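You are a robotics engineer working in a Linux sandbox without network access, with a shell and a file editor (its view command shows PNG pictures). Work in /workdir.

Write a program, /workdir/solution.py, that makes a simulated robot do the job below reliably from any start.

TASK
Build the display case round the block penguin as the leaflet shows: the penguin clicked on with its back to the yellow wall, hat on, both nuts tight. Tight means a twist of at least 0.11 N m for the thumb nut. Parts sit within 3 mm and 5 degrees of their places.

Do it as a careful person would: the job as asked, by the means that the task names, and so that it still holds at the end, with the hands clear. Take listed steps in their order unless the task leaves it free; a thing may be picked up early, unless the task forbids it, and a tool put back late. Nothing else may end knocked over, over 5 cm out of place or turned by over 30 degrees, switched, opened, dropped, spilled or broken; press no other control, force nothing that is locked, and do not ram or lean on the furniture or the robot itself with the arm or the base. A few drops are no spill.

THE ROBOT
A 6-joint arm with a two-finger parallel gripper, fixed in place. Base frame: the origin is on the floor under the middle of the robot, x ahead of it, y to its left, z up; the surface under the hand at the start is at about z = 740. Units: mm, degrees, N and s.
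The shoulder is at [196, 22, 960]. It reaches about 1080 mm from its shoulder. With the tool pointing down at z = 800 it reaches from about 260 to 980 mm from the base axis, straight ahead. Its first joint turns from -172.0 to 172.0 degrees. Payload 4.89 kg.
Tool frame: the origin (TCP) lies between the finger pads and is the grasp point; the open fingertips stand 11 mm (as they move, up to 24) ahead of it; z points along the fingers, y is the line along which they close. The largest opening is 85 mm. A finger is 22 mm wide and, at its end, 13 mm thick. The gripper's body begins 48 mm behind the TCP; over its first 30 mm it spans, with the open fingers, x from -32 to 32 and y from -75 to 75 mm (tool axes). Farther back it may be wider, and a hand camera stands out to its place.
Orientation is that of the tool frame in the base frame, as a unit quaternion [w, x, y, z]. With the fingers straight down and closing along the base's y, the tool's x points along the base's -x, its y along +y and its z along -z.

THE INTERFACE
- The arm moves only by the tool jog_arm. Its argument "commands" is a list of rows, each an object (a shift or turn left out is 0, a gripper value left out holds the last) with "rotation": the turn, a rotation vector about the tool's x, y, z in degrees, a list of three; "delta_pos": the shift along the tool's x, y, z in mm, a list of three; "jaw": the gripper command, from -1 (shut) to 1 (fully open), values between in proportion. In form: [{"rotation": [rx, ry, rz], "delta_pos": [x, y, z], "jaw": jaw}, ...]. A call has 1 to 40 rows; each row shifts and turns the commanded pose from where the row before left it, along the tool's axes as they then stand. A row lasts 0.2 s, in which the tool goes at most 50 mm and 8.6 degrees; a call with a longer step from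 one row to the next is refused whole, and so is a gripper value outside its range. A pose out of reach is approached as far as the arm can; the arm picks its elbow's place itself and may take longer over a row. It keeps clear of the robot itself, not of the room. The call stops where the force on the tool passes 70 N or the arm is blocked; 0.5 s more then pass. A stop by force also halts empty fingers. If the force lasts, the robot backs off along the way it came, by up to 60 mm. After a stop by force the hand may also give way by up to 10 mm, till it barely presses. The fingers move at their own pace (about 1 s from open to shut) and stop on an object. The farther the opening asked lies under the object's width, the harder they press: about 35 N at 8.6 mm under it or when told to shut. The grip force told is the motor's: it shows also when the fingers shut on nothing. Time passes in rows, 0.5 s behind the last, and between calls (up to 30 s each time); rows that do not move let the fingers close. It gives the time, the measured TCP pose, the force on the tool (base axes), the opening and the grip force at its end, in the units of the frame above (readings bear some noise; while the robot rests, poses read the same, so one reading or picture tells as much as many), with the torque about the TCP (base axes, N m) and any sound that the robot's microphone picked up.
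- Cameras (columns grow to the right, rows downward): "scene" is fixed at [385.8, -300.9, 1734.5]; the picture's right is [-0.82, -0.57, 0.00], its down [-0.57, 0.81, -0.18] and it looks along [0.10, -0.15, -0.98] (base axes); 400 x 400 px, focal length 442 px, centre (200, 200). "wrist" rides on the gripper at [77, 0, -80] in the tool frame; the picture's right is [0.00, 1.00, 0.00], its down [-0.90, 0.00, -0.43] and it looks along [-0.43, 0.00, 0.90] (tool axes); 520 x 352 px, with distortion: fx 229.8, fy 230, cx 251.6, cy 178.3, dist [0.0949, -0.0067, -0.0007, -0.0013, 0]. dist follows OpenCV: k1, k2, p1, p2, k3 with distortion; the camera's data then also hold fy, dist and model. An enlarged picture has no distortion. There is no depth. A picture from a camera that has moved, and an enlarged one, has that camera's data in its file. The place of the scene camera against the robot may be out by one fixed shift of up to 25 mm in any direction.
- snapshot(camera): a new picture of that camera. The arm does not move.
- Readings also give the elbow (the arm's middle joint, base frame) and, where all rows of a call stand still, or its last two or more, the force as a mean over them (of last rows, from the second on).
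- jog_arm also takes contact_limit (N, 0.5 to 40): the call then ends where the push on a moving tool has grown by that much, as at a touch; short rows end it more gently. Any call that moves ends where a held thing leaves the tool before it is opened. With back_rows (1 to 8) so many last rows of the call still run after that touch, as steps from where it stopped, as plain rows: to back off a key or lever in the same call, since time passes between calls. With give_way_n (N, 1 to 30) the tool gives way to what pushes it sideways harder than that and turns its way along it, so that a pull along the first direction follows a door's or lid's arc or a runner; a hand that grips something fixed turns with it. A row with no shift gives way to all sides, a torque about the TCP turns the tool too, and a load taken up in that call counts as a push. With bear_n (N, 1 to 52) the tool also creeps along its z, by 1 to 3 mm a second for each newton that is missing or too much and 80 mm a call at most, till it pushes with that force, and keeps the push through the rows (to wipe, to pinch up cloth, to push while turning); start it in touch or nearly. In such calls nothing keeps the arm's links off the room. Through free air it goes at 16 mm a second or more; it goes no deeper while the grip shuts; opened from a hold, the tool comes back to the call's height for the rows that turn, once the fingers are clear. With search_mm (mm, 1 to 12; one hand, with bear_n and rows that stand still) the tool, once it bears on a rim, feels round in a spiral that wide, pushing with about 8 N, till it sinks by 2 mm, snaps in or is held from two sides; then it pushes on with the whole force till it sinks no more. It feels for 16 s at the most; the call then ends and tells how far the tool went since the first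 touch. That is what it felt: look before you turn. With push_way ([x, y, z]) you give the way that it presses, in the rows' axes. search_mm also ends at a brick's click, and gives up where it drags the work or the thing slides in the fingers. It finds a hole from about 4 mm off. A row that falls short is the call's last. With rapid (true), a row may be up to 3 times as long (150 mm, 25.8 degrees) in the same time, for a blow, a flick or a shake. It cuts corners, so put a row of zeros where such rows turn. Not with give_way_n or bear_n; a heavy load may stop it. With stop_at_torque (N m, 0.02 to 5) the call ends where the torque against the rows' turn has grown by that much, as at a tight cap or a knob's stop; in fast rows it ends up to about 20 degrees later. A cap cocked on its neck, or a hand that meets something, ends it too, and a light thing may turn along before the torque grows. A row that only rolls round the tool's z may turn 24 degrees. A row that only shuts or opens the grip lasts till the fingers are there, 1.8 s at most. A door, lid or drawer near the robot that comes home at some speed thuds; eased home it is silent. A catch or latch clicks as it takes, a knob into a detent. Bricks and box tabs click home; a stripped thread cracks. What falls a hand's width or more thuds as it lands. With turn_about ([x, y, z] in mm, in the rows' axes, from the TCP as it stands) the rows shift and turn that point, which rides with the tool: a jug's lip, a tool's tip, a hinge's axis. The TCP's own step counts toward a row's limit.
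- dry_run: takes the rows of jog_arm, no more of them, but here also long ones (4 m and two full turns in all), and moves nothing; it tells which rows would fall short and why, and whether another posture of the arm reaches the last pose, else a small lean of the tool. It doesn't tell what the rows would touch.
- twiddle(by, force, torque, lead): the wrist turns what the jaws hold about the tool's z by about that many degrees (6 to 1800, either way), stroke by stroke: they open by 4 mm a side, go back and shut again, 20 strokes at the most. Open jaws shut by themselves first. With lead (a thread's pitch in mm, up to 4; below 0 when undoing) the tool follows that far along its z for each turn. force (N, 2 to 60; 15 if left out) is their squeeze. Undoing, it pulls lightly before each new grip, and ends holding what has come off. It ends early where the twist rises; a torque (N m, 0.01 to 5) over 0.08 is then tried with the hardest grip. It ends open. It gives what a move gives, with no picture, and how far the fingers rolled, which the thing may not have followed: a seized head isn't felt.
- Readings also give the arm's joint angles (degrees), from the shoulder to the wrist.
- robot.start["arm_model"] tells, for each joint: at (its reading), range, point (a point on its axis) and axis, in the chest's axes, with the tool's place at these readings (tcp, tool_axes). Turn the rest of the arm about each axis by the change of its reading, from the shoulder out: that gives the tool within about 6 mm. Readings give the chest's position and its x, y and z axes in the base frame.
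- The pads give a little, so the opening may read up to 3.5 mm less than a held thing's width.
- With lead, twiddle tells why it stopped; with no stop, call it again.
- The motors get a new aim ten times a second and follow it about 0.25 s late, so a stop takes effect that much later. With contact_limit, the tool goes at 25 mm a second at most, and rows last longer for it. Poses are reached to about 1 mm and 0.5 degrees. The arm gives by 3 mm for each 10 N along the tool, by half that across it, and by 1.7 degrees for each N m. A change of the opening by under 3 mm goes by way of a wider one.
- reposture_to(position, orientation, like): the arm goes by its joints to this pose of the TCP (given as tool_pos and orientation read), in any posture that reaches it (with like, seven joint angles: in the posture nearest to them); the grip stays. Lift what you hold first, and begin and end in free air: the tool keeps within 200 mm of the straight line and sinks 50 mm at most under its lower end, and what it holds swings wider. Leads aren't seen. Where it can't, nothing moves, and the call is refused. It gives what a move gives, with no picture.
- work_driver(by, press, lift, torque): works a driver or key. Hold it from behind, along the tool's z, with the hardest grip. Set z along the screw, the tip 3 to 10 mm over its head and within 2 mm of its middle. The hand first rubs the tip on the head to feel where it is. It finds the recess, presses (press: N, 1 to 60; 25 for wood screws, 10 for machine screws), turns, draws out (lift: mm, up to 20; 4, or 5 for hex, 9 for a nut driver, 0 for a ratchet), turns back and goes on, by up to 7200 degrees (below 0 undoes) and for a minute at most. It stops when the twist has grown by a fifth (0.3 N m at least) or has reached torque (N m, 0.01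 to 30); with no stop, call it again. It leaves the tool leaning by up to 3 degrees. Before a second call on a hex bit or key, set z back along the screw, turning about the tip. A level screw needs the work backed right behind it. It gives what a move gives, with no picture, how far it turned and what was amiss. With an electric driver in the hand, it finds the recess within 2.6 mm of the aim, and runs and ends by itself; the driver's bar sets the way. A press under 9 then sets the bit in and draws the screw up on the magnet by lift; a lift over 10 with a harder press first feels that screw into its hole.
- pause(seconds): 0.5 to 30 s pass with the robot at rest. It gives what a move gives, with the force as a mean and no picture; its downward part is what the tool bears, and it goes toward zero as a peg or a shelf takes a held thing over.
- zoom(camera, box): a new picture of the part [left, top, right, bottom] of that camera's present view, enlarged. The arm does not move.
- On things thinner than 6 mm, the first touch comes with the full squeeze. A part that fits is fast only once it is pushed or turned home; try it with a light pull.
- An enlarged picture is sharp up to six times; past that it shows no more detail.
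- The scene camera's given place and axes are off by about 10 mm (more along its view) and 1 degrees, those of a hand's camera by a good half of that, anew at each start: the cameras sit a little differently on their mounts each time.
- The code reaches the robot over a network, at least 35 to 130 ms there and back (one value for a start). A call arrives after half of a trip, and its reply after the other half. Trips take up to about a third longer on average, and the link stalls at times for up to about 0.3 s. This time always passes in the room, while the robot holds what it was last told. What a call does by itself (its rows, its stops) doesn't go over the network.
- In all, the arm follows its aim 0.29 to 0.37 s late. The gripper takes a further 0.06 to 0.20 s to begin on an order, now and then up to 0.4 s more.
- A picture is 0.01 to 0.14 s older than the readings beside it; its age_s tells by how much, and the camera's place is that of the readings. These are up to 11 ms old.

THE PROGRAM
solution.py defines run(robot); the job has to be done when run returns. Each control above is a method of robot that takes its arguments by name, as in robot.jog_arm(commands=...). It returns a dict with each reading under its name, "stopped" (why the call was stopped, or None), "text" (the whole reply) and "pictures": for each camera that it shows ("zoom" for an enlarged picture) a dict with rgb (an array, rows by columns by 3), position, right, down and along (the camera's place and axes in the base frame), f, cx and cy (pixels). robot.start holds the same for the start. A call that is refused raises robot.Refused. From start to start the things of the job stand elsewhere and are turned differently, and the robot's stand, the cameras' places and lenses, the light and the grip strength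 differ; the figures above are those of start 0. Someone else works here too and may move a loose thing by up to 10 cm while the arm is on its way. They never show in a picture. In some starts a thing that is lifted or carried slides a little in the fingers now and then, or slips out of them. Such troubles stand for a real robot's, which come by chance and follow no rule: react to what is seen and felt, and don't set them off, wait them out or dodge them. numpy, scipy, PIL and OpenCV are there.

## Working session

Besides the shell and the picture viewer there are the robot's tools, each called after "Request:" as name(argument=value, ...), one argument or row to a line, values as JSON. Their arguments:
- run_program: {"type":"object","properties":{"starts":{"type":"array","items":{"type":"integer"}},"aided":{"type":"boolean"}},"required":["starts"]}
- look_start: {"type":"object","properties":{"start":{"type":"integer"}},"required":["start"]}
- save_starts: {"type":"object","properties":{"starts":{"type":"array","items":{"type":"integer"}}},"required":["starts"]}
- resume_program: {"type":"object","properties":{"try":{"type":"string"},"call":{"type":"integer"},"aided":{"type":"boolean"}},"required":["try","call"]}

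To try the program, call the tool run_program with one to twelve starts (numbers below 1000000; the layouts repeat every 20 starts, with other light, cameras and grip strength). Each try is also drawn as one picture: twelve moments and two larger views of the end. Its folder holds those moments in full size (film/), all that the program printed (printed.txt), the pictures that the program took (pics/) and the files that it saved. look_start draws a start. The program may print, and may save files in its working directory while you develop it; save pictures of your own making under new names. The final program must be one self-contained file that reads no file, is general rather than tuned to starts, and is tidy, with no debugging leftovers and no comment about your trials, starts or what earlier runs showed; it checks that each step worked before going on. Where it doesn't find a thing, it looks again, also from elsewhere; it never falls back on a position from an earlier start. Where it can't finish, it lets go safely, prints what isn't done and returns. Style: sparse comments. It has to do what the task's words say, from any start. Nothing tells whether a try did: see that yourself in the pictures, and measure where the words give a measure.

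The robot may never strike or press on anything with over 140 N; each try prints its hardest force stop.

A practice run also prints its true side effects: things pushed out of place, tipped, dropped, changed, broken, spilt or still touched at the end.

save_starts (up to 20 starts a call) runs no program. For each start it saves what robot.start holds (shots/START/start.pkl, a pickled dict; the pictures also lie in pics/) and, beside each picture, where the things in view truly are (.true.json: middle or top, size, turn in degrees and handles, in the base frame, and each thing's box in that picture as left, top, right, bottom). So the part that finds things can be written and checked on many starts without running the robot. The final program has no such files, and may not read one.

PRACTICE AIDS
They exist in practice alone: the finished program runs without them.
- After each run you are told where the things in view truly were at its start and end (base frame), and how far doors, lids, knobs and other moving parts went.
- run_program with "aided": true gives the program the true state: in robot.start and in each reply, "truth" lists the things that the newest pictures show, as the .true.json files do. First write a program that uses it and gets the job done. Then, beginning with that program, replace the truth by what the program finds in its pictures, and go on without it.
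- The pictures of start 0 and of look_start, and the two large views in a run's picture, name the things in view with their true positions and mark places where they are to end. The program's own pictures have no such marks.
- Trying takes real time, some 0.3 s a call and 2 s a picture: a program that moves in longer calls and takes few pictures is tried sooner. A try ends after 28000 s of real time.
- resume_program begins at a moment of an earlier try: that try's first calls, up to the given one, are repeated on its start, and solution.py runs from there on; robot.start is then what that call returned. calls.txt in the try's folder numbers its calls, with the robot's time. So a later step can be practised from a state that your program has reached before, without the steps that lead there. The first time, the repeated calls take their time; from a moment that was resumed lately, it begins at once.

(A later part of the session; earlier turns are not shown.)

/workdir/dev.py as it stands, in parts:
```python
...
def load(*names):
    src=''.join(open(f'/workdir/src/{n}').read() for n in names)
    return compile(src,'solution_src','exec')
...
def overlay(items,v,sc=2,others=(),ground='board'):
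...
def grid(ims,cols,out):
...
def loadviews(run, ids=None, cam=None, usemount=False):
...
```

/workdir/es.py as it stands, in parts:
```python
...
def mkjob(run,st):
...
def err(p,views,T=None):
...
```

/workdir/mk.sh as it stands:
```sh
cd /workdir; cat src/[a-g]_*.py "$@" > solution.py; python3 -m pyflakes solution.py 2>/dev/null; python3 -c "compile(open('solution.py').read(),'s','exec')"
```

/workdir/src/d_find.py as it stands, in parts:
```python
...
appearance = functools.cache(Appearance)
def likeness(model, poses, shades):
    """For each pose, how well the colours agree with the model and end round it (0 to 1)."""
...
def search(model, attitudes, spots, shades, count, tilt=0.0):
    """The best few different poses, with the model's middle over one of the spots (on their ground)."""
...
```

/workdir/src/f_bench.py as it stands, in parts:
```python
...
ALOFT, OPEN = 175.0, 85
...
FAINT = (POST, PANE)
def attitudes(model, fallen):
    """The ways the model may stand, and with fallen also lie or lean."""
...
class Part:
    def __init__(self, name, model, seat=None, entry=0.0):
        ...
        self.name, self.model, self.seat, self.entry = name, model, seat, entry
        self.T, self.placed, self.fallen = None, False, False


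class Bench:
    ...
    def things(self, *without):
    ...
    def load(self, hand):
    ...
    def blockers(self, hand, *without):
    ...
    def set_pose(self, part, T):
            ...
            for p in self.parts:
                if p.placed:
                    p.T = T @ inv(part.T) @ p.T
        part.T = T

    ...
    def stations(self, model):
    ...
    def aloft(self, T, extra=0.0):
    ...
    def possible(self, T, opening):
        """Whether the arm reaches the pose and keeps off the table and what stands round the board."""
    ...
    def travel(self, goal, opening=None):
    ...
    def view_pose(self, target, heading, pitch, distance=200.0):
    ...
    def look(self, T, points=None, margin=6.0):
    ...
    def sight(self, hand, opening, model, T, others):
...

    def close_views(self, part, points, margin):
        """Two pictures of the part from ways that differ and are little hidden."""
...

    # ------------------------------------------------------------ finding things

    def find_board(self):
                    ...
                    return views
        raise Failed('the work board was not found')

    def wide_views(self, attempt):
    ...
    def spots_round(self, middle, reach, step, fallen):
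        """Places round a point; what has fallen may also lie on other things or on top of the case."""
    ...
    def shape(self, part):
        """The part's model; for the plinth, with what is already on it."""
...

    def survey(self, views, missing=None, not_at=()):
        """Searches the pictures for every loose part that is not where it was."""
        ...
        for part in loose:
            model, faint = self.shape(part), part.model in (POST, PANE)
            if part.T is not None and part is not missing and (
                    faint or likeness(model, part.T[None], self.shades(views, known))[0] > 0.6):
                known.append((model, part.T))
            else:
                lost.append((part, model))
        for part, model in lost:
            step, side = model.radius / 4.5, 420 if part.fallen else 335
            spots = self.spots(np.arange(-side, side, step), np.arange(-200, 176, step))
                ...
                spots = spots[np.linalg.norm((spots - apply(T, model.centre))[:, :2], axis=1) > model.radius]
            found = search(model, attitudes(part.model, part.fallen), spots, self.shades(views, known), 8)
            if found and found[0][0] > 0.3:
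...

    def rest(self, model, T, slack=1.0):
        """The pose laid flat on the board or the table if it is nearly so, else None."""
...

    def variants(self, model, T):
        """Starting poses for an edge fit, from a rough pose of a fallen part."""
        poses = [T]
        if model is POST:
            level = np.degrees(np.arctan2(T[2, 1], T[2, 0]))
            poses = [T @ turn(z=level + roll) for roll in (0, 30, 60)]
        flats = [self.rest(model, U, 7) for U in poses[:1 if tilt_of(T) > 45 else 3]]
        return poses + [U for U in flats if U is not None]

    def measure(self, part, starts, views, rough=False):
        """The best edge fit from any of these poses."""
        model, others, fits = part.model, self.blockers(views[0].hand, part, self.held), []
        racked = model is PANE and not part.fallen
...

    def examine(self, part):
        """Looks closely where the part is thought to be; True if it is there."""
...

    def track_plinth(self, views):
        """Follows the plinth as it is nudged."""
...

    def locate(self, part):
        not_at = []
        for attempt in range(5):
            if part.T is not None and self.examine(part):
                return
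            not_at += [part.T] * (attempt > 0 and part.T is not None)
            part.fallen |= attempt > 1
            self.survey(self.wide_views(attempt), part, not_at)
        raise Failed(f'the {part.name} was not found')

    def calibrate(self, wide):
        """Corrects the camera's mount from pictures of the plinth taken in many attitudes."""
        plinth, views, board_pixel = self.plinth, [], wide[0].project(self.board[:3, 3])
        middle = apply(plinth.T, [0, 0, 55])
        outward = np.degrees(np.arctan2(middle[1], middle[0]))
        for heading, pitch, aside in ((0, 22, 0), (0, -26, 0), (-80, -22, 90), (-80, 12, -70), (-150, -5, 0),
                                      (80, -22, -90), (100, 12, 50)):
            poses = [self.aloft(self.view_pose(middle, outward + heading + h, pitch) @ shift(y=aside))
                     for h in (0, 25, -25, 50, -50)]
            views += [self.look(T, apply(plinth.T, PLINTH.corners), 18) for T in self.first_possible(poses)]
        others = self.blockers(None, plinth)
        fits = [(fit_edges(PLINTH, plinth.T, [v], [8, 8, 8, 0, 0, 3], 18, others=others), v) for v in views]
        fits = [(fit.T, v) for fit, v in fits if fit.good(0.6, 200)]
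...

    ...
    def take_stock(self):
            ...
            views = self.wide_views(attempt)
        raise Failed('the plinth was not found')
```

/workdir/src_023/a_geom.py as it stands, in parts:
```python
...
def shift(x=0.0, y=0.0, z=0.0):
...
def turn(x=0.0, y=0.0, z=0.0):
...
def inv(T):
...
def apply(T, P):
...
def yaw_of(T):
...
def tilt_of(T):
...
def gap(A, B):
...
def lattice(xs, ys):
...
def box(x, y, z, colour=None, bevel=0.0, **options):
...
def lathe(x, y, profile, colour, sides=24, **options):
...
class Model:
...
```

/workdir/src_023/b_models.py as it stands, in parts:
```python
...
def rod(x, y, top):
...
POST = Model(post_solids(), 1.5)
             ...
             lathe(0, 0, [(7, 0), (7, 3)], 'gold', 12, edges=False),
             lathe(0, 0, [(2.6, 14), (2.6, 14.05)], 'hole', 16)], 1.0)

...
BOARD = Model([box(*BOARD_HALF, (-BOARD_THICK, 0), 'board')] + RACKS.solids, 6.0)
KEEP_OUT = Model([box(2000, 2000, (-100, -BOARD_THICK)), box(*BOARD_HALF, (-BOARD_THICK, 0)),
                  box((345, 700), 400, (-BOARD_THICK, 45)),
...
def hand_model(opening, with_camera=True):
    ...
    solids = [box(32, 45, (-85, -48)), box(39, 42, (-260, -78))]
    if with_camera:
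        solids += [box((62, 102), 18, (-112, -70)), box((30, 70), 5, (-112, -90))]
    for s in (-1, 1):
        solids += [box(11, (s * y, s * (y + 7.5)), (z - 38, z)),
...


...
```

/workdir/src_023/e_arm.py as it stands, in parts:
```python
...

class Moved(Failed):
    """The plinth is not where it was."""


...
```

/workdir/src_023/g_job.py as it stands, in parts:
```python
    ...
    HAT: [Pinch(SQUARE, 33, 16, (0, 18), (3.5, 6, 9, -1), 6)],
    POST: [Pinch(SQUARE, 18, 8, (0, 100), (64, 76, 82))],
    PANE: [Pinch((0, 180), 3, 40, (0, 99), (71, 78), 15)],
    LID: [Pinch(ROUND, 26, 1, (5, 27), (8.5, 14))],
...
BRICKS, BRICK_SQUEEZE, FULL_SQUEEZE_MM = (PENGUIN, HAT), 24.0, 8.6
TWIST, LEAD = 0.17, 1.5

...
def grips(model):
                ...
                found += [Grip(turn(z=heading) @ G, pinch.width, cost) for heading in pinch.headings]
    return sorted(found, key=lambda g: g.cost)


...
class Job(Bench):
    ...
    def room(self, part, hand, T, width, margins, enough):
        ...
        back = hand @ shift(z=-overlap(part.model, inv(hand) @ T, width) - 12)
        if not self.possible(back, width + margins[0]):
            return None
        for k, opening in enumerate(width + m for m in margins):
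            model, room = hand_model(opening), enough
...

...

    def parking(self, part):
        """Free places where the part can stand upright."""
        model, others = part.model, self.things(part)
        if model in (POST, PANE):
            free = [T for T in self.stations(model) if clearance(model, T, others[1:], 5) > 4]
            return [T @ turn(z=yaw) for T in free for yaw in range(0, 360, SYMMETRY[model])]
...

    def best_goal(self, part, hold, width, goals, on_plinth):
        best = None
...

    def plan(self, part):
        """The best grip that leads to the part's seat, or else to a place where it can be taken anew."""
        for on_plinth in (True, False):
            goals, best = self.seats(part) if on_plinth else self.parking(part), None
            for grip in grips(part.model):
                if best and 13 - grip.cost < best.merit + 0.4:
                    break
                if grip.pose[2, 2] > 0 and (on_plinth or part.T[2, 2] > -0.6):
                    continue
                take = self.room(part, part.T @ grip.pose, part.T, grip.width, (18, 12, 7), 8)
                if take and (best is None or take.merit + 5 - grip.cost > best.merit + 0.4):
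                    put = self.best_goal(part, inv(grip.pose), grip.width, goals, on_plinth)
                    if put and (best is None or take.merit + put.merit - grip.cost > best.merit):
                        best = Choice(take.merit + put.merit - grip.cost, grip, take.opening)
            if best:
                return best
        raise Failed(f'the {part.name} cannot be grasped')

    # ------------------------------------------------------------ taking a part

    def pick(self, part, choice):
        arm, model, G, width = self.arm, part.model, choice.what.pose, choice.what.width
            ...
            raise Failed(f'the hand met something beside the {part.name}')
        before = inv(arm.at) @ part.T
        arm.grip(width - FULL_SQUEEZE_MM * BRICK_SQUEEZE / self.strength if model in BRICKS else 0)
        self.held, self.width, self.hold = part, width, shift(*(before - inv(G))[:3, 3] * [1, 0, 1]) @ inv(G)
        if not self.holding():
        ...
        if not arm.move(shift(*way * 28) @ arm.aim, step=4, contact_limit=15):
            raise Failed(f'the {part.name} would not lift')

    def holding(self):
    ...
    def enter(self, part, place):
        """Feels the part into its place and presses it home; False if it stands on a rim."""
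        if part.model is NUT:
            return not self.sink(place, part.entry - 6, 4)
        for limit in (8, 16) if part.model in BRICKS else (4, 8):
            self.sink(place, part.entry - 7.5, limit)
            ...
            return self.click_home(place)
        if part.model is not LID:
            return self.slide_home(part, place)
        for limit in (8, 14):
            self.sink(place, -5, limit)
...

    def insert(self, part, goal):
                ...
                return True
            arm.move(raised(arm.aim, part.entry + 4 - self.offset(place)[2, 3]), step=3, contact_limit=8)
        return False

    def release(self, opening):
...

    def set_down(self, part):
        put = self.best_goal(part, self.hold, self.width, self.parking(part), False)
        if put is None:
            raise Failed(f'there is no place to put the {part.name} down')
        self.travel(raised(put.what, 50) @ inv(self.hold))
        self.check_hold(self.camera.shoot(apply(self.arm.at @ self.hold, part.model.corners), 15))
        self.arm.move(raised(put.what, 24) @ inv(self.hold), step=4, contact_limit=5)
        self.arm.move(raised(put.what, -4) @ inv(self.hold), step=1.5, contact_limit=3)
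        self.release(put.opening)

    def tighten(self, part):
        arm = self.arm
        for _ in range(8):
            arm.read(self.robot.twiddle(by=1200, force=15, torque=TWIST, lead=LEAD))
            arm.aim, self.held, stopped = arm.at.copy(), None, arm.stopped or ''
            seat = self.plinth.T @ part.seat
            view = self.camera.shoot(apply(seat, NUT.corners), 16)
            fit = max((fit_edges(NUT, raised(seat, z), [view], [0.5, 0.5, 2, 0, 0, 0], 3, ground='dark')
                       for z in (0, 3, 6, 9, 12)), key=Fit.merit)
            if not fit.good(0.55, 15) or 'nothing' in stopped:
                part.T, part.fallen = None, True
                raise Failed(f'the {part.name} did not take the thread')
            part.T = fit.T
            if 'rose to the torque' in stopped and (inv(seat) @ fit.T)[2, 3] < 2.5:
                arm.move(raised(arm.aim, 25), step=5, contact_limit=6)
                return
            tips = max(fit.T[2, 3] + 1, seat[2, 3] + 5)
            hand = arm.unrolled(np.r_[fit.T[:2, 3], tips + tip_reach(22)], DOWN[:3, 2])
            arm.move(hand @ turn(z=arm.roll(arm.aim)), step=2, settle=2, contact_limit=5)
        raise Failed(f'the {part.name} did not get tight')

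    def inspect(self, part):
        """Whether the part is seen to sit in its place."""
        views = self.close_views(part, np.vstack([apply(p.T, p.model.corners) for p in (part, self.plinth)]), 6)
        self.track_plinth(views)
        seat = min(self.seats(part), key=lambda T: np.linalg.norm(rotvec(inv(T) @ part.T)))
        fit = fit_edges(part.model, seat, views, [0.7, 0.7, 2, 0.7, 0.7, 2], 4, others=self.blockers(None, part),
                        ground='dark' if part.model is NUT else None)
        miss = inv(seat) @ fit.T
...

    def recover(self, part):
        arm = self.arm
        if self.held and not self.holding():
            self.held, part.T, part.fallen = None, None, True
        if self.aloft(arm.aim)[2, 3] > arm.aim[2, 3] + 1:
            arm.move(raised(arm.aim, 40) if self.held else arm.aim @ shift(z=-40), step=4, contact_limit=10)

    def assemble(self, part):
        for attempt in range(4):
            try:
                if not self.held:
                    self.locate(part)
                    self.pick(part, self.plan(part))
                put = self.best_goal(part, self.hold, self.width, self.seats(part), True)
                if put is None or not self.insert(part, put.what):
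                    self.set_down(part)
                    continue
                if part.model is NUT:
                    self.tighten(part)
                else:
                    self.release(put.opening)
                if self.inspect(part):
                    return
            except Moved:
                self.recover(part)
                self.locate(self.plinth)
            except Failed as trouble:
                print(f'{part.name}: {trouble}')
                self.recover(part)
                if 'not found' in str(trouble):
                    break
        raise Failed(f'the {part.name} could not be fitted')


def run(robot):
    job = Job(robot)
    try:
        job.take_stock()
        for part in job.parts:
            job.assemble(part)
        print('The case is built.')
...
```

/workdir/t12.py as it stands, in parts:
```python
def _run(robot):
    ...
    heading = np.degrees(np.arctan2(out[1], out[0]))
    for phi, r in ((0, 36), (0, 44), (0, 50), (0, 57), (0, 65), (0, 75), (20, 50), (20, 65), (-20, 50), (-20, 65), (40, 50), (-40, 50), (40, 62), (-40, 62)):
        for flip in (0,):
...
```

```bash
cd /workdir && python3 - <<'E'
s=open('t12.py').read()
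a=s.index("    for phi, r in");
s=s[:a]+'''    for x, y in ((-53, 0), (-45, 23), (-45, -27), (-36, 27), (40, 0), (50, 0), (58, 0), (42, 14), (42, -24), (42, 30), (58, -12), (58, 22), (58, -32), (72, 0), (75, 22), (75, -30), (75, 42), (88, 0), (98, 0), (106, 0), (114, 0), (26, 48), (26, -58), (36, -38)):
        r, phi = np.hypot(x, y), np.degrees(np.arctan2(y, x))
        Ts = [facing(rod_at + out * r, heading + h) for h in range(0, 360, 1)]
        T = min(Ts, key=lambda T: np.linalg.norm(apply(inv(T), rod_at)[:2] - [x, y]))
        if not arm.reaches(T): print('no reach', x, y); continue
        job.travel(raised(T, -20), 40)
        ok = arm.move(raised(T, -107), step=4, contact_limit=4)
        print('free' if ok else 'TOUCH', apply(inv(arm.at), rod_at).round())
        arm.move(raised(T, -20), step=10)
'''
open('t12.py','w').write(s)
E
sh mk.sh dbg.py t12.py
```

```text
(no output)
```

Request:
run_program(
  starts=[30],
  aided=true,
)

```text
start 30: the program ran to its end; ended at 459 s after 143 calls; force stops 0; side effects: none; picture: runs/026_start30/film.png
truly, at the start (base frame, mm): case plinth middle [481.0, -509.0, 815.0], turned -135.0 degrees; corner post middle [315.0, -612.0, 798.0], turned -135.0 degrees; corner post middle [265.0, -661.0, 798.0], turned -135.0 degrees; acrylic pane middle [584.0, -330.0, 797.0], turned -135.0 degrees; acrylic pane middle [623.0, -369.0, 797.0], turned -135.0 degrees; acrylic pane middle [662.0, -408.0, 797.0], turned -135.0 degrees; case lid middle [383.0, -728.0, 761.0], turned -175.0 degrees; block penguin middle [535.0, -638.0, 786.0], turned -121.0 degrees; red bobble hat middle [742.0, -483.0, 760.0], turned -57.0 degrees; thumb nut middle [354.0, -531.0, 755.0], turned 19.0 degrees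; thumb nut middle [629.0, -491.0, 755.0], turned -95.0 degrees; folded yellow t-shirt middle [152.0, -866.0, 771.0], turned -134.0 degrees; case work board middle [520.0, -548.0, 754.0], turned -135.0 degrees; folded yellow t-shirt middle [162.0, -870.0, 750.0], turned -136.0 degrees
truly, at the end (base frame, mm): case plinth middle [481.0, -509.0, 815.0], turned -135.0 degrees; corner post middle [315.0, -612.0, 798.0], turned -135.0 degrees; corner post middle [265.0, -661.0, 798.0], turned -135.0 degrees; acrylic pane middle [584.0, -330.0, 797.0], turned -135.0 degrees; acrylic pane middle [623.0, -369.0, 797.0], turned -135.0 degrees; acrylic pane middle [662.0, -408.0, 797.0], turned -135.0 degrees; case lid middle [383.0, -728.0, 761.0], turned -175.0 degrees; block penguin middle [535.0, -638.0, 786.0], turned -121.0 degrees; red bobble hat middle [742.0, -483.0, 760.0], turned -57.0 degrees; thumb nut middle [354.0, -531.0, 755.0], turned 19.0 degrees; thumb nut middle [629.0, -491.0, 755.0], turned -95.0 degrees; case work board middle [520.0, -548.0, 754.0], turned -135.0 degrees; case leaflet middle [802.0, -714.0, 873.0], turned -135.0 degrees
-46.0 0.7627877657740285
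46.0 -9.879190196962469
TOUCH [-52.  -1. -82.]
free [ -45.   22. -110.]
free [ -44.  -28. -110.]
TOUCH [-37.  27. -99.]
free [  39.   -0. -107.]
free [  49.   -1. -108.]
TOUCH [  56.   -0. -106.]
free [  42.   15. -107.]
free [  41.  -25. -106.]
no reach 42 30
free [  58.  -12. -107.]
free [  58.   22. -107.]
free [  58.  -32. -108.]
TOUCH [ 72.   1. -88.]
free [  75.   21. -108.]
free [  75.  -30. -107.]
no reach 75 42
TOUCH [ 90.  -1. -86.]
TOUCH [  98.   -1. -104.]
free [ 105.   -0. -107.]
free [ 114.   -0. -108.]
free [  26.   48. -107.]
free [  25.  -57. -108.]
free [  37.  -38. -106.]
cpu 45 wall 337 pics 11
```

```bash
cd /workdir && export OMP_NUM_THREADS=1 && rm -rf src_026 && cp -r src src_026 && python3 - <<'E'
def sub(path, old, new, n=1):
    s=open(path).read(); assert s.count(old)>=1, (path, old); open(path,'w').write(s.replace(old,new,n))
def between(path, a, b, new):
    s=open(path).read(); i=s.index(a); j=s.index(b,i) if b else len(s); open(path,'w').write(s[:i]+new+s[j:])
B,F,G,E='src/b_models.py','src/f_bench.py','src/g_job.py','src/e_arm.py'
sub(B,"""    if with_camera:
        solids += [box((62, 102), 18, (-112, -70)), box((30, 70), 5, (-112, -90))]
""","""    if with_camera:
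        solids += [box((62, 102), 18, (-112, -80)), box((30, 70), 5, (-112, -98)), box((-55, 0), 21, (-140, -81))]
""")
sub(B,"""             lathe(0, 0, [(2.6, 14), (2.6, 14.05)], 'hole', 16)], 1.0)""","""             lathe(0, 0, [(2.6, -0.05), (2.6, 14.05)], 'hole', 16)], 1.0)""")
sub(B,"""KEEP_OUT =""","""PATCH = Model([box(60, 60, (0, 18), 'metal', creases=True)], 6.0)
KEEP_OUT =""")
sub(E,'''class Moved(Failed):''','''class Stuck(Exception):
    """Trying again would not help."""


class Moved(Failed):''')
sub(F,"self.T, self.placed, self.fallen = None, False, False\n","""self.T, self.near, self.placed, self.fallen = None, None, False, False

    def lose(self, near=None):
        self.T, self.near, self.fallen = None, apply(self.T, self.model.centre) if near is None else near, True
""")
between(F,"    def close_views(","    # ------------------------------------------------------------ finding things",'''    def close_views(self, model, T, points, margin, part=None, count=2):
        """Pictures of the model's place from ways that differ and are little hidden."""
        opening, middle = round(self.arm.opening) if self.held else OPEN, apply(T, model.centre)
        poses = [self.view_pose(middle, heading, pitch) for heading in range(0, 360, 30) for pitch in (-14, 6)]
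        poses = [U for U in poses if self.possible(U, opening)]
        seen = np.array([self.sight(U, opening, model, T, self.blockers(U, part)) for U in poses], float)
        views = []
        while len(views) < count and poses:
            rolls = np.array([abs(self.arm.roll(U) - self.arm.roll(self.arm.aim)) for U in poses])
            views.append(self.look(poses[np.argmax(seen * (1 - rolls / 900))], points, margin))
            other = [(U @ self.camera.mount)[:3, 2] @ views[-1].pose[:3, 2] < 0.88 for U in poses]
            poses, seen = list(itertools.compress(poses, other)), seen[other]
        return views

''')
sub(F,"""            model, faint = self.shape(part), part.model in (POST, PANE)
            if part.T is not None and part is not missing and (
                    faint or likeness(model, part.T[None], self.shades(views, known))[0] > 0.6):
                known.append((model, part.T))
            else:
""","""            model, trusted = self.shape(part), part.model in (PLINTH, *FAINT)
            if part.T is not None and part is not missing and (
                    trusted or likeness(model, part.T[None], self.shades(views, known))[0] > 0.6):
                known.append((model, part.T))
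            else:
""")
between(F,"    def examine(","    def track_plinth(",'''    def convincing(self, part, fit):
        middle = apply(fit.T, part.model.centre)
        twins = [apply(T, model.centre) for model, T in self.things(part) if model is part.model]
        return fit.good(0.72 if part.model in FAINT else 0.5) and all(np.linalg.norm(middle - p) > 9 for p in twins)

    def best_of(self, part, found, views):
        """The best edge fit from a search's finds."""
        fits = []
        for _, T in found:
            fits.append(self.measure(part, self.variants(part.model, T), views, True))
            if fits[-1].good(0.9, 100):
                break
        return max(fits, key=lambda fit: fit.merit() * fit.share * self.convincing(part, fit), default=None)

    def examine(self, part):
        """Looks closely where the part is thought to be; True if it is there."""
        views = self.close_views(part.model, part.T, apply(part.T, part.model.corners), 22, part)
        if not views:
            return False
        fit = self.measure(part, [part.T], views)
        if not fit.good(0.8) or part.model is PENGUIN:
            shades = self.shades(views, self.things(part, *(self.parts if part is self.plinth else [])))
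            spots = self.spots_round(apply(part.T, part.model.centre), 29, 3.5, part.fallen)
            found = search(self.shape(part), attitudes(part.model, part.fallen), spots, shades, 5, 8)
            if part.fallen:
                fit = self.best_of(part, [(0, fit.T)] + found[:3], views)
            else:
                fit = self.measure(part, [fit.T] + [T for _, T in found], views)
        if self.convincing(part, fit):
            self.set_pose(part, fit.T)
        return self.convincing(part, fit)

    def hunt(self, part, middle):
        """Searches round a point for the part, however it may lie."""
        model, T, part.fallen = part.model, shift(*middle[:2], self.board[2, 3]), True
        views = self.close_views(PATCH, T, apply(T, box(110, 110, (0, 60)).points), 0, part, 3)
        if not views:
            return False
        spots = self.spots_round(middle, 130, max(model.radius / 7, 4), True)
        found = search(model, attitudes(model, True), spots, self.shades(views, self.things(part)), 6, 12)
        fit = self.best_of(part, [f for f in found[:4] if f[0] > 0.25], views)
        part.T = fit.T if fit and fit.good(0.6 if model in FAINT else 0.35) else None
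        return part.T is not None and self.examine(part)

''')
between(F,"    def locate(","    def calibrate(",'''    def locate(self, part):
        """Finds the part where it was, else round there, else anywhere on and by the board."""
        if part.T is not None:
            if self.examine(part):
                return
            part.near = apply(part.T, part.model.centre)
        if part.near is not None and (part.fallen or part.model in FAINT) and self.hunt(part, part.near):
            return
        not_at = []
        for attempt in range(0 if part.model in FAINT else 3):
            self.survey(self.wide_views(attempt), part, not_at)
            if part.T is not None and self.examine(part):
                return
            not_at += [part.T] * (part.T is not None)
            part.fallen |= attempt > 0 and part is not self.plinth
        tiles = list(self.spots(np.linspace(-280, 280, 5), (-90, 90))) * (part is not self.plinth)
        if part.near is not None:
            tiles.sort(key=lambda p: np.linalg.norm(p - part.near))
        if not any(self.hunt(part, middle) for middle in tiles):
            raise Stuck(f'the {part.name} was not found')

''')
sub(F,"raise Failed('the work board was not found')","raise Stuck('the work board was not found')")
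sub(F,"raise Failed('the plinth was not found')","raise Stuck('the plinth was not found')")
sub(F,"""        for part, model in lost:
            step""","""        for part, model in lost:
            step""")

sub(G,"POST: [Pinch(SQUARE, 18, 8, (0, 100), (64, 76, 82))],\n    PANE: [Pinch((0, 180), 3, 40, (0, 99), (71, 78), 15)],",
 "POST: [Pinch(SQUARE, 18, 8, (0, 100), (64, 76, 82), 4)],\n    PANE: [Pinch((0, 180), 3, 40, (0, 99), (71, 78), 15), Pinch((0, 180), 3, 40, (0, 99), (71, 82, 55), 30, 5)],")
sub(G,"TWIST, LEAD = 0.17, 1.5","TWIST, LEAD, PANE_WIDTH = 0.17, 1.5, 80")
sub(G,"""    return sorted(found, key=lambda g: g.cost)
""","""    return sorted(found + edge_grips() * (model is PANE), key=lambda g: g.cost)


def edge_grips():
    \"\"\"A pane that lies flat is taken across its width, with a corner of each fingertip on the ground.\"\"\"
    found = []
    for lean, z, side, heading in itertools.product((67, 58), (82, 66, 50), (-1, 1), (90, 270)):
        x = 6 * np.sin(np.radians(lean)) + 11 * np.cos(np.radians(lean)) + 3
        G = shift(side * x, 0, z) @ turn(y=side * lean) @ shift(z=tip_reach(PANE_WIDTH) - 6) @ DOWN
        found.append(Grip(turn(z=heading) @ G, PANE_WIDTH, 26 - lean / 5 - z / 16 + 4))
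    return found


def twins(model, T):
    \"\"\"Posts and panes are the same either way up.\"\"\"
    poses = [T] + [T @ shift(z=2 * model.centre[2]) @ turn(y=180)] * (model in FAINT)
    return [U for U in poses if U[2, 2] > -0.5 or model not in FAINT]
""")
sub(G,"for k, opening in enumerate(width + m for m in margins):","for k, opening in enumerate(min(width + m, OPEN) for m in margins):")
sub(G,"if not self.possible(back, width + margins[0]):","if not self.possible(back, min(width + margins[0], OPEN)):")
sub(G,"        if model in (POST, PANE):\n            free","        if model is PANE:\n            free")
between(G,"    def plan(","    # ------------------------------------------------------------ taking a part",'''    def plan(self, part):
        """The best grip that leads to the part's seat, or else to a place where it can be taken anew."""
        for on_plinth in (True, False):
            goals, best = self.seats(part) if on_plinth else self.parking(part), None
            for grip, T in itertools.product(grips(part.model), twins(part.model, part.T)):
                if best and 13 - grip.cost < best.merit + 0.4:
                    break
                if grip.pose[2, 2] > 0 and (on_plinth or T[2, 2] > -0.6):
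                    continue
                take = self.room(part, T @ grip.pose, T, grip.width, (18, 12, 7), 8)
                if take and (best is None or take.merit + 5 - grip.cost > best.merit + 0.4):
                    put = self.best_goal(part, inv(grip.pose), grip.width, goals, on_plinth)
                    if put and (best is None or take.merit + put.merit - grip.cost > best.merit):
                        best, part_pose = Choice(take.merit + put.merit - grip.cost, grip, take.opening), T
            if best:
                part.T = part_pose
                return best
        part.lose()
        raise Failed(f'the {part.name} cannot be grasped')

''')
sub(G,"""        before = inv(arm.at) @ part.T
        arm.grip(width - FULL_SQUEEZE_MM * BRICK_SQUEEZE / self.strength if model in BRICKS else 0)
""","""        if width == PANE_WIDTH:
            arm.move(shift(*-8 * np.sign(part.T[2, 1]) * part.T[:3, 1]) @ arm.aim, step=1, contact_limit=3)
        before = inv(arm.at) @ part.T
        arm.grip(width - FULL_SQUEEZE_MM * BRICK_SQUEEZE / self.strength if model in BRICKS else 0)
        if width == PANE_WIDTH:
            before = inv(arm.at) @ part.T
""")
sub(G,"""        if part.model is NUT:
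            return not self.sink(place, part.entry - 6, 4)
""","")
sub(G,"""        if part.model is not LID:
            return self.slide_home(part, place)
""","""        if part.model is not LID:
            return part.model is NUT or self.slide_home(part, place)
""")
sub(G,"""            arm.move(raised(arm.aim, part.entry + 4 - self.offset(place)[2, 3]), step=3, contact_limit=8)
        return False
""","""            free = arm.move(raised(arm.aim, part.entry + 4 - self.offset(place)[2, 3]), step=3, contact_limit=8)
            if part.model is NUT and not free and self.holding():  # the thread has caught it
                return True
        return False
""")
between(G,"    def set_down(","    def inspect(",'''    def set_down(self, part):
        arm = self.arm
        put = self.best_goal(part, self.hold, self.width, self.parking(part), False)
        if put is None:
            raise Stuck(f'there is no place to put the {part.name} down')
        self.travel(raised(put.what, 50) @ inv(self.hold))
        for nudge in (0, 0, 1.3, -1.3, 2.6, -2.6, 4, -4):
            view = self.camera.shoot(np.vstack([apply(T, part.model.corners) for T in (arm.at @ self.hold, put.what)]))
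            self.check_hold(view, True)
            goal = put.what @ shift(y=nudge) @ inv(self.hold)
            arm.move(raised(goal, 25), step=4, settle=2, contact_limit=5)
            arm.move(raised(goal, -4), step=1.5, contact_limit=3)
            if not self.holding():
                raise Failed(f'the {part.name} slipped out')
            if part.model is not PANE or gap(arm.at, goal) < 10:
                self.release(put.opening)
                part.T, part.fallen = put.what, tilt_of(put.what) > 20
                return
            arm.move(raised(arm.aim, 6), step=3)
        raise Failed(f'the {part.name} would not go into the rack')

    def tighten(self, part):
        arm, seat = self.arm, self.plinth.T @ part.seat
        for _ in range(6):
            arm.read(self.robot.twiddle(by=1200, force=15, torque=TWIST, lead=LEAD))
            arm.aim, self.held, part.T, stopped = arm.at.copy(), None, seat, arm.stopped or ''
            if 'rose to the torque' in stopped or 'nothing' in stopped:
                break
            hand = arm.unrolled(seat[:3, 3] + [0, 0, 5.5 + tip_reach(22)], DOWN[:3, 2])
            arm.move(hand @ turn(z=arm.roll(arm.aim)), step=2, settle=2, contact_limit=5)
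        arm.move(raised(arm.aim, 25), step=5, contact_limit=6)
        if 'rose to the torque' not in stopped:
            raise Failed(f'the {part.name} did not get tight')

''')
sub(G,"""        views = self.close_views(part, np.vstack([apply(p.T, p.model.corners) for p in (part, self.plinth)]), 6)
""","""        points = np.vstack([apply(p.T, p.model.corners) for p in (part, self.plinth)])
        views = self.close_views(part.model, part.T, points, 6, part)
""")
between(G,"    def recover(",None,'''    def recover(self, part):
        arm = self.arm
        if self.held and not self.holding():  # it has fallen somewhere back along the way
            at = apply(arm.at @ self.hold, part.model.centre)
            back = (apply(part.T, part.model.centre) - at) * [1, 1, 0]
            self.held = None
            part.lose(at + back * min(1, 50 / (np.linalg.norm(back) + 1)))
        if self.aloft(arm.aim)[2, 3] > arm.aim[2, 3] + 1:
            arm.move(raised(arm.aim, 40) if self.held else arm.aim @ shift(z=-40), step=4, contact_limit=10)

    def attempt(self, part):
        if not self.held:
            self.locate(part)
            self.pick(part, self.plan(part))
        put = self.best_goal(part, self.hold, self.width, self.seats(part), True)
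        if put is None or not self.insert(part, put.what):
            return self.set_down(part)
        if part.model is NUT:
            self.tighten(part)
        else:
            self.release(put.opening)
        self.inspect(part)

    def assemble(self, part):
        moved = False
        for _ in range(9):
            try:
                if moved:
                    self.locate(self.plinth)
                moved = False
                self.attempt(part)
            except (Failed, self.robot.Refused) as trouble:
                print(f'{part.name}: {trouble}')
                moved |= isinstance(trouble, Moved)
                self.recover(part)
            if part.placed:
                return
        raise Stuck(f'the {part.name} could not be fitted')

    def let_go(self):
        """Lays down what is held, on the freest part of the board, and lifts the hand clear."""
        arm, part = self.arm, self.held
        with contextlib.suppress(Failed, self.robot.Refused):
            if part and self.holding():
                spot = self.free_spots(part)[-1]
                over = self.aloft(shift(*(spot - arm.aim @ self.hold)[:3, 3]) @ arm.aim)
                self.travel(over)
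                arm.move(raised(over, -ALOFT - 40), step=4, contact_limit=4)
                self.release(self.width + 12)
            self.held = None
            arm.move(self.aloft(arm.aim), step=10, contact_limit=10)


def run(robot):
    job = Job(robot)
    try:
        job.take_stock()
        for part in job.parts:
            job.assemble(part)
        print('The case is built.')
    except (Failed, Stuck, robot.Refused) as trouble:
        if job.board is not None:
            job.let_go()
        print(f'Stopped: {trouble}. Not done:', ', '.join(p.name for p in job.parts if not p.placed))
''')
between(G,"    def parking(","    def best_goal(",'''    def free_spots(self, part):
        """The three freest places on the board, the best last."""
        spots = [self.board @ shift(*p) for p in lattice(range(-240, 241, 30), range(-90, 91, 30)).reshape(-1, 3)]
        room = [clearance(part.model, T, self.things(part), 70) - gap(T, self.arm.aim) / 30 for T in spots]
        return [spots[k] for k in np.argsort(room)[-3:]]

    def parking(self, part):
        """Free places where the part can stand upright."""
        if part.model is PANE:
            free = [T for T in self.stations(PANE) if clearance(PANE, T, self.things(part)[1:], 5) > 4]
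            return [T @ turn(z=yaw) for T in free for yaw in (0, 180)]
        return [T @ turn(z=yaw) for T in self.free_spots(part) for yaw in range(0, 360, 45)]

''')
E
head -16 src/a_geom.py; cat e8.py
```

```text
"""Builds the display case round the block penguin.

Every part is a model of convex solids. The models are found in the wrist camera's pictures by
colour, fitted to their edges, and used again to keep the hand clear of its surroundings.
"""
import copy
import functools
import itertools

import cv2
import numpy as np
from scipy import ndimage
from scipy.spatial import ConvexHull
from scipy.spatial.transform import Rotation


exec(open('dev.py').read())
import time
for s in map(int,sys.argv[1:]):
    j=truejob(s);o='%2d'%s;t0=time.time()
    for p in j.parts:
        try:
            c=j.plan(p);g=c.what;w=g.width;put=j.best_goal(p,inv(g.pose),w,j.seats(p),True)
            tk=j.room(p,p.T@g.pose,p.T,w,(18,12,7),8)
            note=''
            if tk.merit<5: note+=' r%.1f/%d'%(tk.merit,tk.opening-w)
            if lean_of(g.pose)>1: note+=' L%.0f'%lean_of(g.pose)
            if g.cost>0.5: note+=' c%.1f'%g.cost
            if put is None: note+=' PARK'
            elif put.merit<3: note+=' p%.1f/%d'%(put.merit,put.opening-w)
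            if note:o+=' | '+p.name+note
        except Failed as e: o+=' | '+p.name+' NONE'
        p.T=j.plinth.T@p.seat;p.placed=True
    print(o,'%.0fs'%(time.time()-t0),flush=True)
```

```bash
cd /workdir && export OMP_NUM_THREADS=1 && cat > edit.py <<'E'
def sub(path, old, new, n=1):
    s=open(path).read(); assert s.count(old)>=1, (path, old); open(path,'w').write(s.replace(old,new,n))
def between(path, a, b, new):
    s=open(path).read(); i=s.index(a); j=s.index(b,i) if b else len(s); open(path,'w').write(s[:i]+new+s[j:])
A,B,C,D,E,F,G=['/workdir/src/'+n+'.py' for n in 'a_geom b_models c_fit d_find e_arm f_bench g_job'.split()]
E
python3 - <<'E'
from edit import *
sub(A,"import copy\n","import contextlib\nimport copy\n")
sub(G,"""            raise Failed(f'the {part.name} would not lift')
""","""            if self.holding():
                self.release(choice.opening)
            raise Failed(f'the {part.name} would not lift')
""")
between(G,"    def tighten(","    def inspect(",'''    def round_nut(self, part, roll):
        """The hand's pose with its fingertips a little above the lid, round the nut's rod."""
        tcp = apply(self.plinth.T @ part.seat, [0, 0, 5.5 + tip_reach(22)])
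        return self.arm.unrolled(tcp, DOWN[:3, 2]) @ turn(z=roll)

    def tighten(self, part):
        arm = self.arm
        for _ in range(6):
            arm.read(self.robot.twiddle(by=1200, force=15, torque=TWIST, lead=LEAD))
            arm.aim, self.held, part.T = arm.at.copy(), None, self.plinth.T @ part.seat
            tight = 'rose to the torque' in (arm.stopped or '')
            if tight or 'nothing' in (arm.stopped or ''):
                break
            arm.move(self.round_nut(part, arm.roll(arm.aim)), step=2, settle=2, contact_limit=5)
        arm.move(raised(arm.aim, 25), step=5, contact_limit=6)
        if not tight:
            part.fallen = True
            raise Failed(f'the {part.name} did not get tight')

''')
between(G,"    def attempt(","    def assemble(",'''    def attempt(self, part):
        if not self.held:
            self.locate(part)
            miss = (inv(self.plinth.T @ part.seat) @ part.T)[:3, 3]
            if part.model is NUT and np.hypot(*miss[:2]) < 3 and abs(miss[2]) < 10:
                self.travel(self.round_nut(part, 0), 34)
                self.tighten(part)
                return self.inspect(part)
            if np.linalg.norm(miss) < 2.5 and self.inspect(part):
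                return
            self.pick(part, self.plan(part))
        put = self.best_goal(part, self.hold, self.width, self.seats(part), True)
        if put is None or not self.insert(part, put.what):
            return self.set_down(part)
        if part.model is NUT:
            self.tighten(part)
        else:
            self.release(put.opening)
        self.inspect(part)

''')
sub(F,"""                if p.placed:
                    p.T = T @ inv(part.T) @ p.T
""","""                if p.T is not None and np.abs((inv(part.T) @ p.T)[:2, 3]).max() < 55:
                    p.T = T @ inv(part.T) @ p.T
""")
E
sh mk.sh dbg.py; (python3 e8.py 0 2 4 6 8 10 12 14 16 18 > e8a.txt 2>&1 &) ; cat > e21.py <<'E'
from es import *
run='024_start32'
fs=sorted(glob.glob(f'runs/{run}/s*.pkl'));st=pickle.load(open(f'runs/{run}/s096.pkl','rb'));j=mkjob(run,st)
vs=loadviews(run,[97,98,99],usemount=True);m=j.shape(j.plinth);T=j.plinth.T
known=[(p.model,p.T) for p in j.parts if p.placed and p.model is PANE]
print('true',likeness(m,T[None],j.shades(vs,known)), appearance(m).main, np.bincount(appearance(m).shade,appearance(m).weights.mean(0)))
j.survey(vs,j.plinth);print(T[:3,3],yaw_of(T),j.plinth.T[:3,3],yaw_of(j.plinth.T))
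grid([overlay([(m,T)],v,1) for v in vs],3,'v/a.png')
E
python3 e21.py
```

```text
true [0.55] 0 [5.82 2.41 0.76 0.   0.63 1.1 ]
[ 556.92 -422.23  746.18] 42.88442100334608 [ 554.46 -422.69  744.37] -145.2262944531328
```

View /workdir/v/a.png

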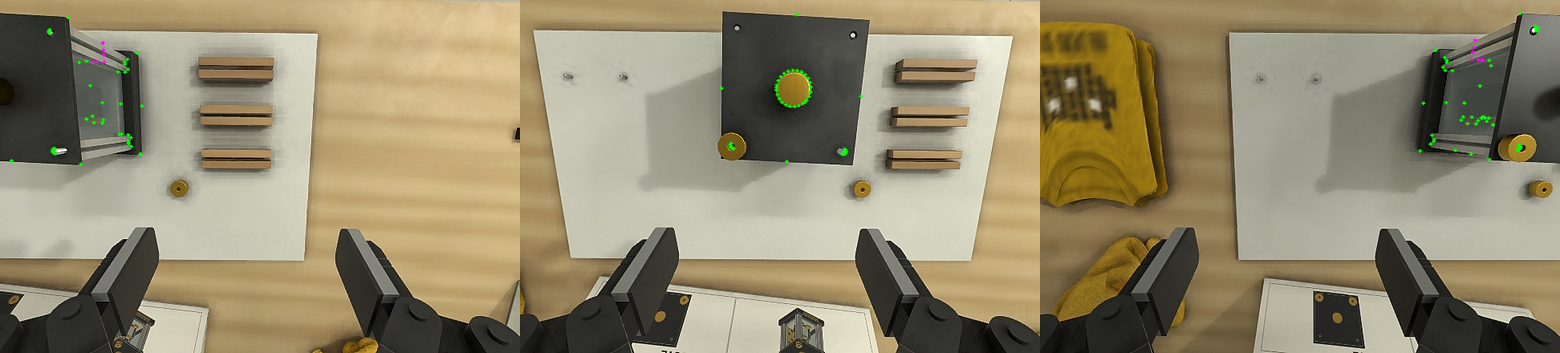

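```bash
cd /workdir && export OMP_NUM_THREADS=1 && python3 - <<'E'
from edit import *
sub(F,"    def survey(self",'''    def ways(self, part):
        """The part's attitudes; the closed case, alike from all sides, is taken to have turned little."""
        closed = part is self.plinth and self.lid.placed
        return [R for R in attitudes(part.model, part.fallen) if not closed or R[:, 0] @ part.T[:3, 0] > 0.8]

    def survey(self''')
sub(F,"search(model, attitudes(part.model, part.fallen), spots,","search(model, self.ways(part), spots,")
sub(F,"search(self.shape(part), attitudes(part.model, part.fallen), spots,","search(self.shape(part), self.ways(part), spots,")
sub(F,"search(model, attitudes(model, True), spots,","search(model, self.ways(part), spots,")
sub(G,"""others=self.blockers(None, part),
                        ground='dark' if part.model is NUT else None)""","""others=self.blockers(None, part),
                        ground='board' if part.model is NUT else None)""")
E
python3 e21.py; cat > ed.py <<'E'
# offline hunt check
from es import *
def cases(pats):
    for run in [os.path.basename(r) for a in pats for r in sorted(glob.glob('runs/'+a+'*'))]:
        for f in sorted(glob.glob(f'runs/{run}/d*.pkl')): yield run,pickle.load(open(f,'rb'))
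if __name__=='__main__':
  ims=[]
  for run,d in cases(sys.argv[3:]):
    if d['model'] not in sys.argv[2].split(','): continue
    j=mkjob(run,d);vs=loadviews(run,d['ids'],usemount=True);p=[p for p in j.parts if p.name==d['name']][0];t=time.time()
    p.fallen=True;sh=j.shades(vs,j.things(p));m=p.model
    found=search(m,j.ways(p),j.spots_round(d['middle'][:3,3],130,max(m.radius/7,4),True),sh,6,12)
    t1=time.time()-t
    f=j.best_of(p,[f for f in found[:4] if f[0]>.25],vs)
    o=' '.join('%.2f:e%.0f/t%.0f'%(s,err(p,vs,T)[0],tilt_of(T)) for s,T in found[:4])
    if f:
        o+=' | %.2f/%d e%.0f tilt %.0f/%s'%(f.share,f.count,err(p,vs,f.T)[0],tilt_of(f.T),err(p,vs,f.T)[2]);ims.append(overlay([(m,f.T)],vs[0],1))
        if err(p,vs,f.T)[0]<6:
            p.T=f.T;j.arm.aim=vs[-1].hand;t2=time.time()
            try:
                c=j.plan(p);put=j.best_goal(p,inv(c.what.pose),c.what.width,j.seats(p),True)
                o+=' | w%d lean %.0f/%.0f %s'%(c.what.width,lean_of(p.T@c.what.pose),lean_of(c.what.pose),'direct' if put else 'park')
            except Failed: o+=' | NO GRIP'
            o+=' %.0fs'%(time.time()-t2)
    print(run[-6:],d['ids'][0],d['name'],'|',o,'%.0fs'%(time.time()-t),flush=True)
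  grid(ims,4,sys.argv[1])
E
timeout 570 python3 ed.py v/b.png NUT,HAT,PENGUIN,LID 023; cat e8a.txt
```

```text
true [0.55] 0 [5.82 2.41 0.76 0.   0.63 1.1 ]
[ 556.92 -422.23  746.18] 42.88442100334608 [ 557.39 -426.73  746.85] 44.981826065834454
start3 51 left nut | 0.97:e2/t85 0.96:e3/t75 0.94:e2/t73 0.94:e3/t59 | 0.80/144 e2 tilt 53/180 | NO GRIP 7s 18s
start3 58 right nut | 0.97:e3/t82 0.96:e3/t88 0.96:e3/t72 0.96:e3/t87 | 0.82/204 e3 tilt 75/0 | NO GRIP 17s 29s
start3 68 penguin | 0.86:e37/t87 0.86:e33/t89 0.86:e86/t66 0.85:e9/t9 | 0.84/540 e1 tilt 0/0 | w33 lean 0/0 direct 2s 18s
start3 75 lid | 0.95:e3/t1 0.91:e1/t5 0.90:e20/t4 0.85:e15/t8 | 0.95/505 e0 tilt 0/0 | w26 lean 0/0 direct 1s 10s
start4 51 left nut | 0.98:e2/t87 0.98:e2/t83 0.97:e3/t80 0.96:e2/t90 | 0.80/200 e3 tilt 87/0 | NO GRIP 9s 21s
start4 61 hat | 0.94:e3/t87 0.91:e7/t86 0.90:e6/t86 0.87:e6/t80 | 0.96/370 e1 tilt 90/90 | w33 lean 56/34 direct 1s 11s
start4 68 penguin | 0.86:e2/t1 0.67:e28/t63 0.67:e28/t73 0.66:e22/t72 | 0.93/830 e0 tilt 0/0 | w33 lean 0/0 direct 0s 11s
start4 75 lid | 1.00:e6/t10 0.99:e10/t1 0.99:e6/t3 0.99:e7/t9 | 0.89/194 e1 tilt 0/180 | NO GRIP 0s 13s
start5 47 left nut | 0.96:e2/t82 0.96:e2/t79 0.96:e3/t70 0.96:e2/t79 | 0.79/206 e3 tilt 80/0 | NO GRIP 6s 20s
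start5 54 right nut | 0.96:e1/t77 0.96:e2/t87 0.96:e2/t88 0.96:e3/t88 | 0.81/214 e3 tilt 78/0 | NO GRIP 15s 30s
start5 61 hat | 0.87:e1/t0 0.86:e2/t2 0.71:e3/t22 0.69:e6/t34 | 0.97/684 e1 tilt 0/0 | w33 lean 0/0 direct 1s 10s
start5 68 penguin | 0.89:e2/t1 0.80:e4/t7 0.76:e21/t67 0.69:e19/t64 | 0.92/788 e1 tilt 0/0 | w33 lean 0/0 direct 0s 11s
start5 75 lid | 0.78:e3/t2 0.77:e5/t13 0.76:e13/t18 0.74:e19/t24 | 0.88/338 e1 tilt 9/9 | w26 lean 9/0 direct 0s 8s
start8 51 left nut | 0.97:e3/t60 0.97:e4/t81 0.97:e3/t81 0.96:e3/t74 | 0.83/191 e3 tilt 57/0 | NO GRIP 1s 11s
start8 61 hat | 0.44:e49/t86 0.43:e57/t73 0.43:e52/t86 0.42:e51/t74 | 0.28/145 e38 tilt 90/90 8s
start8 68 penguin | 0.87:e136/t83 0.86:e2/t1 0.84:e136/t69 0.82:e137/t29 | 0.95/799 e1 tilt 0/0 | w33 lean 0/0 direct 0s 12s
start8 75 lid | 0.93:e4/t1 0.92:e3/t1 0.85:e16/t7 0.85:e18/t6 | 0.93/493 e1 tilt 0/0 | w26 lean 0/0 direct 1s 9s
 0 | penguin r1.7/18 L8 c4.7 | left pane p2.7/11 | right pane p2.7/11 | left nut c0.9 PARK | right nut r3.2/18 62s
 2 | hat L16 c4.6 | front pane p2.7/11 | left nut r3.2/18 30s
 4 | left pane p2.7/11 | right pane p2.7/11 21s
 6 | front pane p2.6/11 30s
 8 | hat c0.9 | left pane p2.8/11 | right pane p2.8/11 | front pane p2.9/11 38s
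10 | right pane p3.0/11 | front pane p2.7/11 | left nut r2.7/18 50s
12 | hat L16 c5.5 | front pane p2.6/11 44s
```

```bash
cd /workdir && export OMP_NUM_THREADS=1 && grep DROP runs/023_start8/log.txt | grep hat | cut -c1-250; grep DROP runs/023_start4/log.txt | grep lid | cut -c1-250; python3 - <<'E'
from edit import *
between(F,"    def variants(","    def measure(",'''    def variants(self, model, T):
        """Starting poses for an edge fit, from a rough pose of a fallen part."""
        poses = [T]
        if model is POST:
            level = np.degrees(np.arctan2(T[2, 1], T[2, 0]))
            poses = [T @ turn(z=level + roll) for roll in (0, 30, 60)]
        flats = [self.rest(model, U, 7) for U in poses[:1 if tilt_of(T) > 45 else 3]]
        if model is NUT:  # its colour tells nothing of how it lies
            flats += [shift(*apply(T, model.centre)) @ turn(x=flip) @ shift(*-model.centre) for flip in (0, 180)]
        return poses + [U for U in flats if U is not None]

''')
sub(F,"""            if fits[-1].good(0.9, 100):""","""            if fits[-1].good(0.9, 100) and part.model in FAINT:""")
E
timeout 570 python3 ed.py v/c.png NUT 023; cat e8a.txt | tail -3
```

```text
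[219 439s] DROP hat [61, 62, 63] [ 620. -324.] stop [ 571. -337.  921.] {(765.0, -427.0, 756.0, -110.0, 90)}
[269 546s] DROP lid [75, 76, 77] [ 473. -420.] stop [ 478. -370.  921.] {(481.0, -573.0, 761.0, 56.0, 180)}
start3 51 left nut | 0.97:e2/t85 0.96:e3/t75 0.94:e2/t73 0.94:e3/t59 | 0.88/171 e1 tilt 0/180 | NO GRIP 9s 27s
start3 58 right nut | 0.97:e3/t82 0.96:e3/t88 0.96:e3/t72 0.96:e3/t87 | 0.82/234 e0 tilt 0/0 | w22 lean 0/0 direct 2s 19s
start4 51 left nut | 0.98:e2/t87 0.98:e2/t83 0.97:e3/t80 0.96:e2/t90 | 0.84/239 e0 tilt 0/0 | w22 lean 0/0 direct 4s 23s
start5 47 left nut | 0.96:e2/t82 0.96:e2/t79 0.96:e3/t70 0.96:e2/t79 | 0.94/269 e1 tilt 0/0 | w22 lean 0/0 direct 1s 20s
start5 54 right nut | 0.96:e1/t77 0.96:e2/t87 0.96:e2/t88 0.96:e3/t88 | 0.88/251 e1 tilt 0/0 | w22 lean 0/0 direct 3s 20s
start8 51 left nut | 0.97:e3/t60 0.97:e4/t81 0.97:e3/t81 0.96:e3/t74 | 0.89/235 e1 tilt 0/0 | w22 lean 0/0 direct 2s 19s
14 | left pane p2.8/11 | right pane p2.8/11 | front pane p2.9/11 35s
16 | hat c0.9 | left pane p2.6/11 | right pane p2.6/11 27s
18 | left pane p3.0/11 | front pane p2.7/11 28s
```

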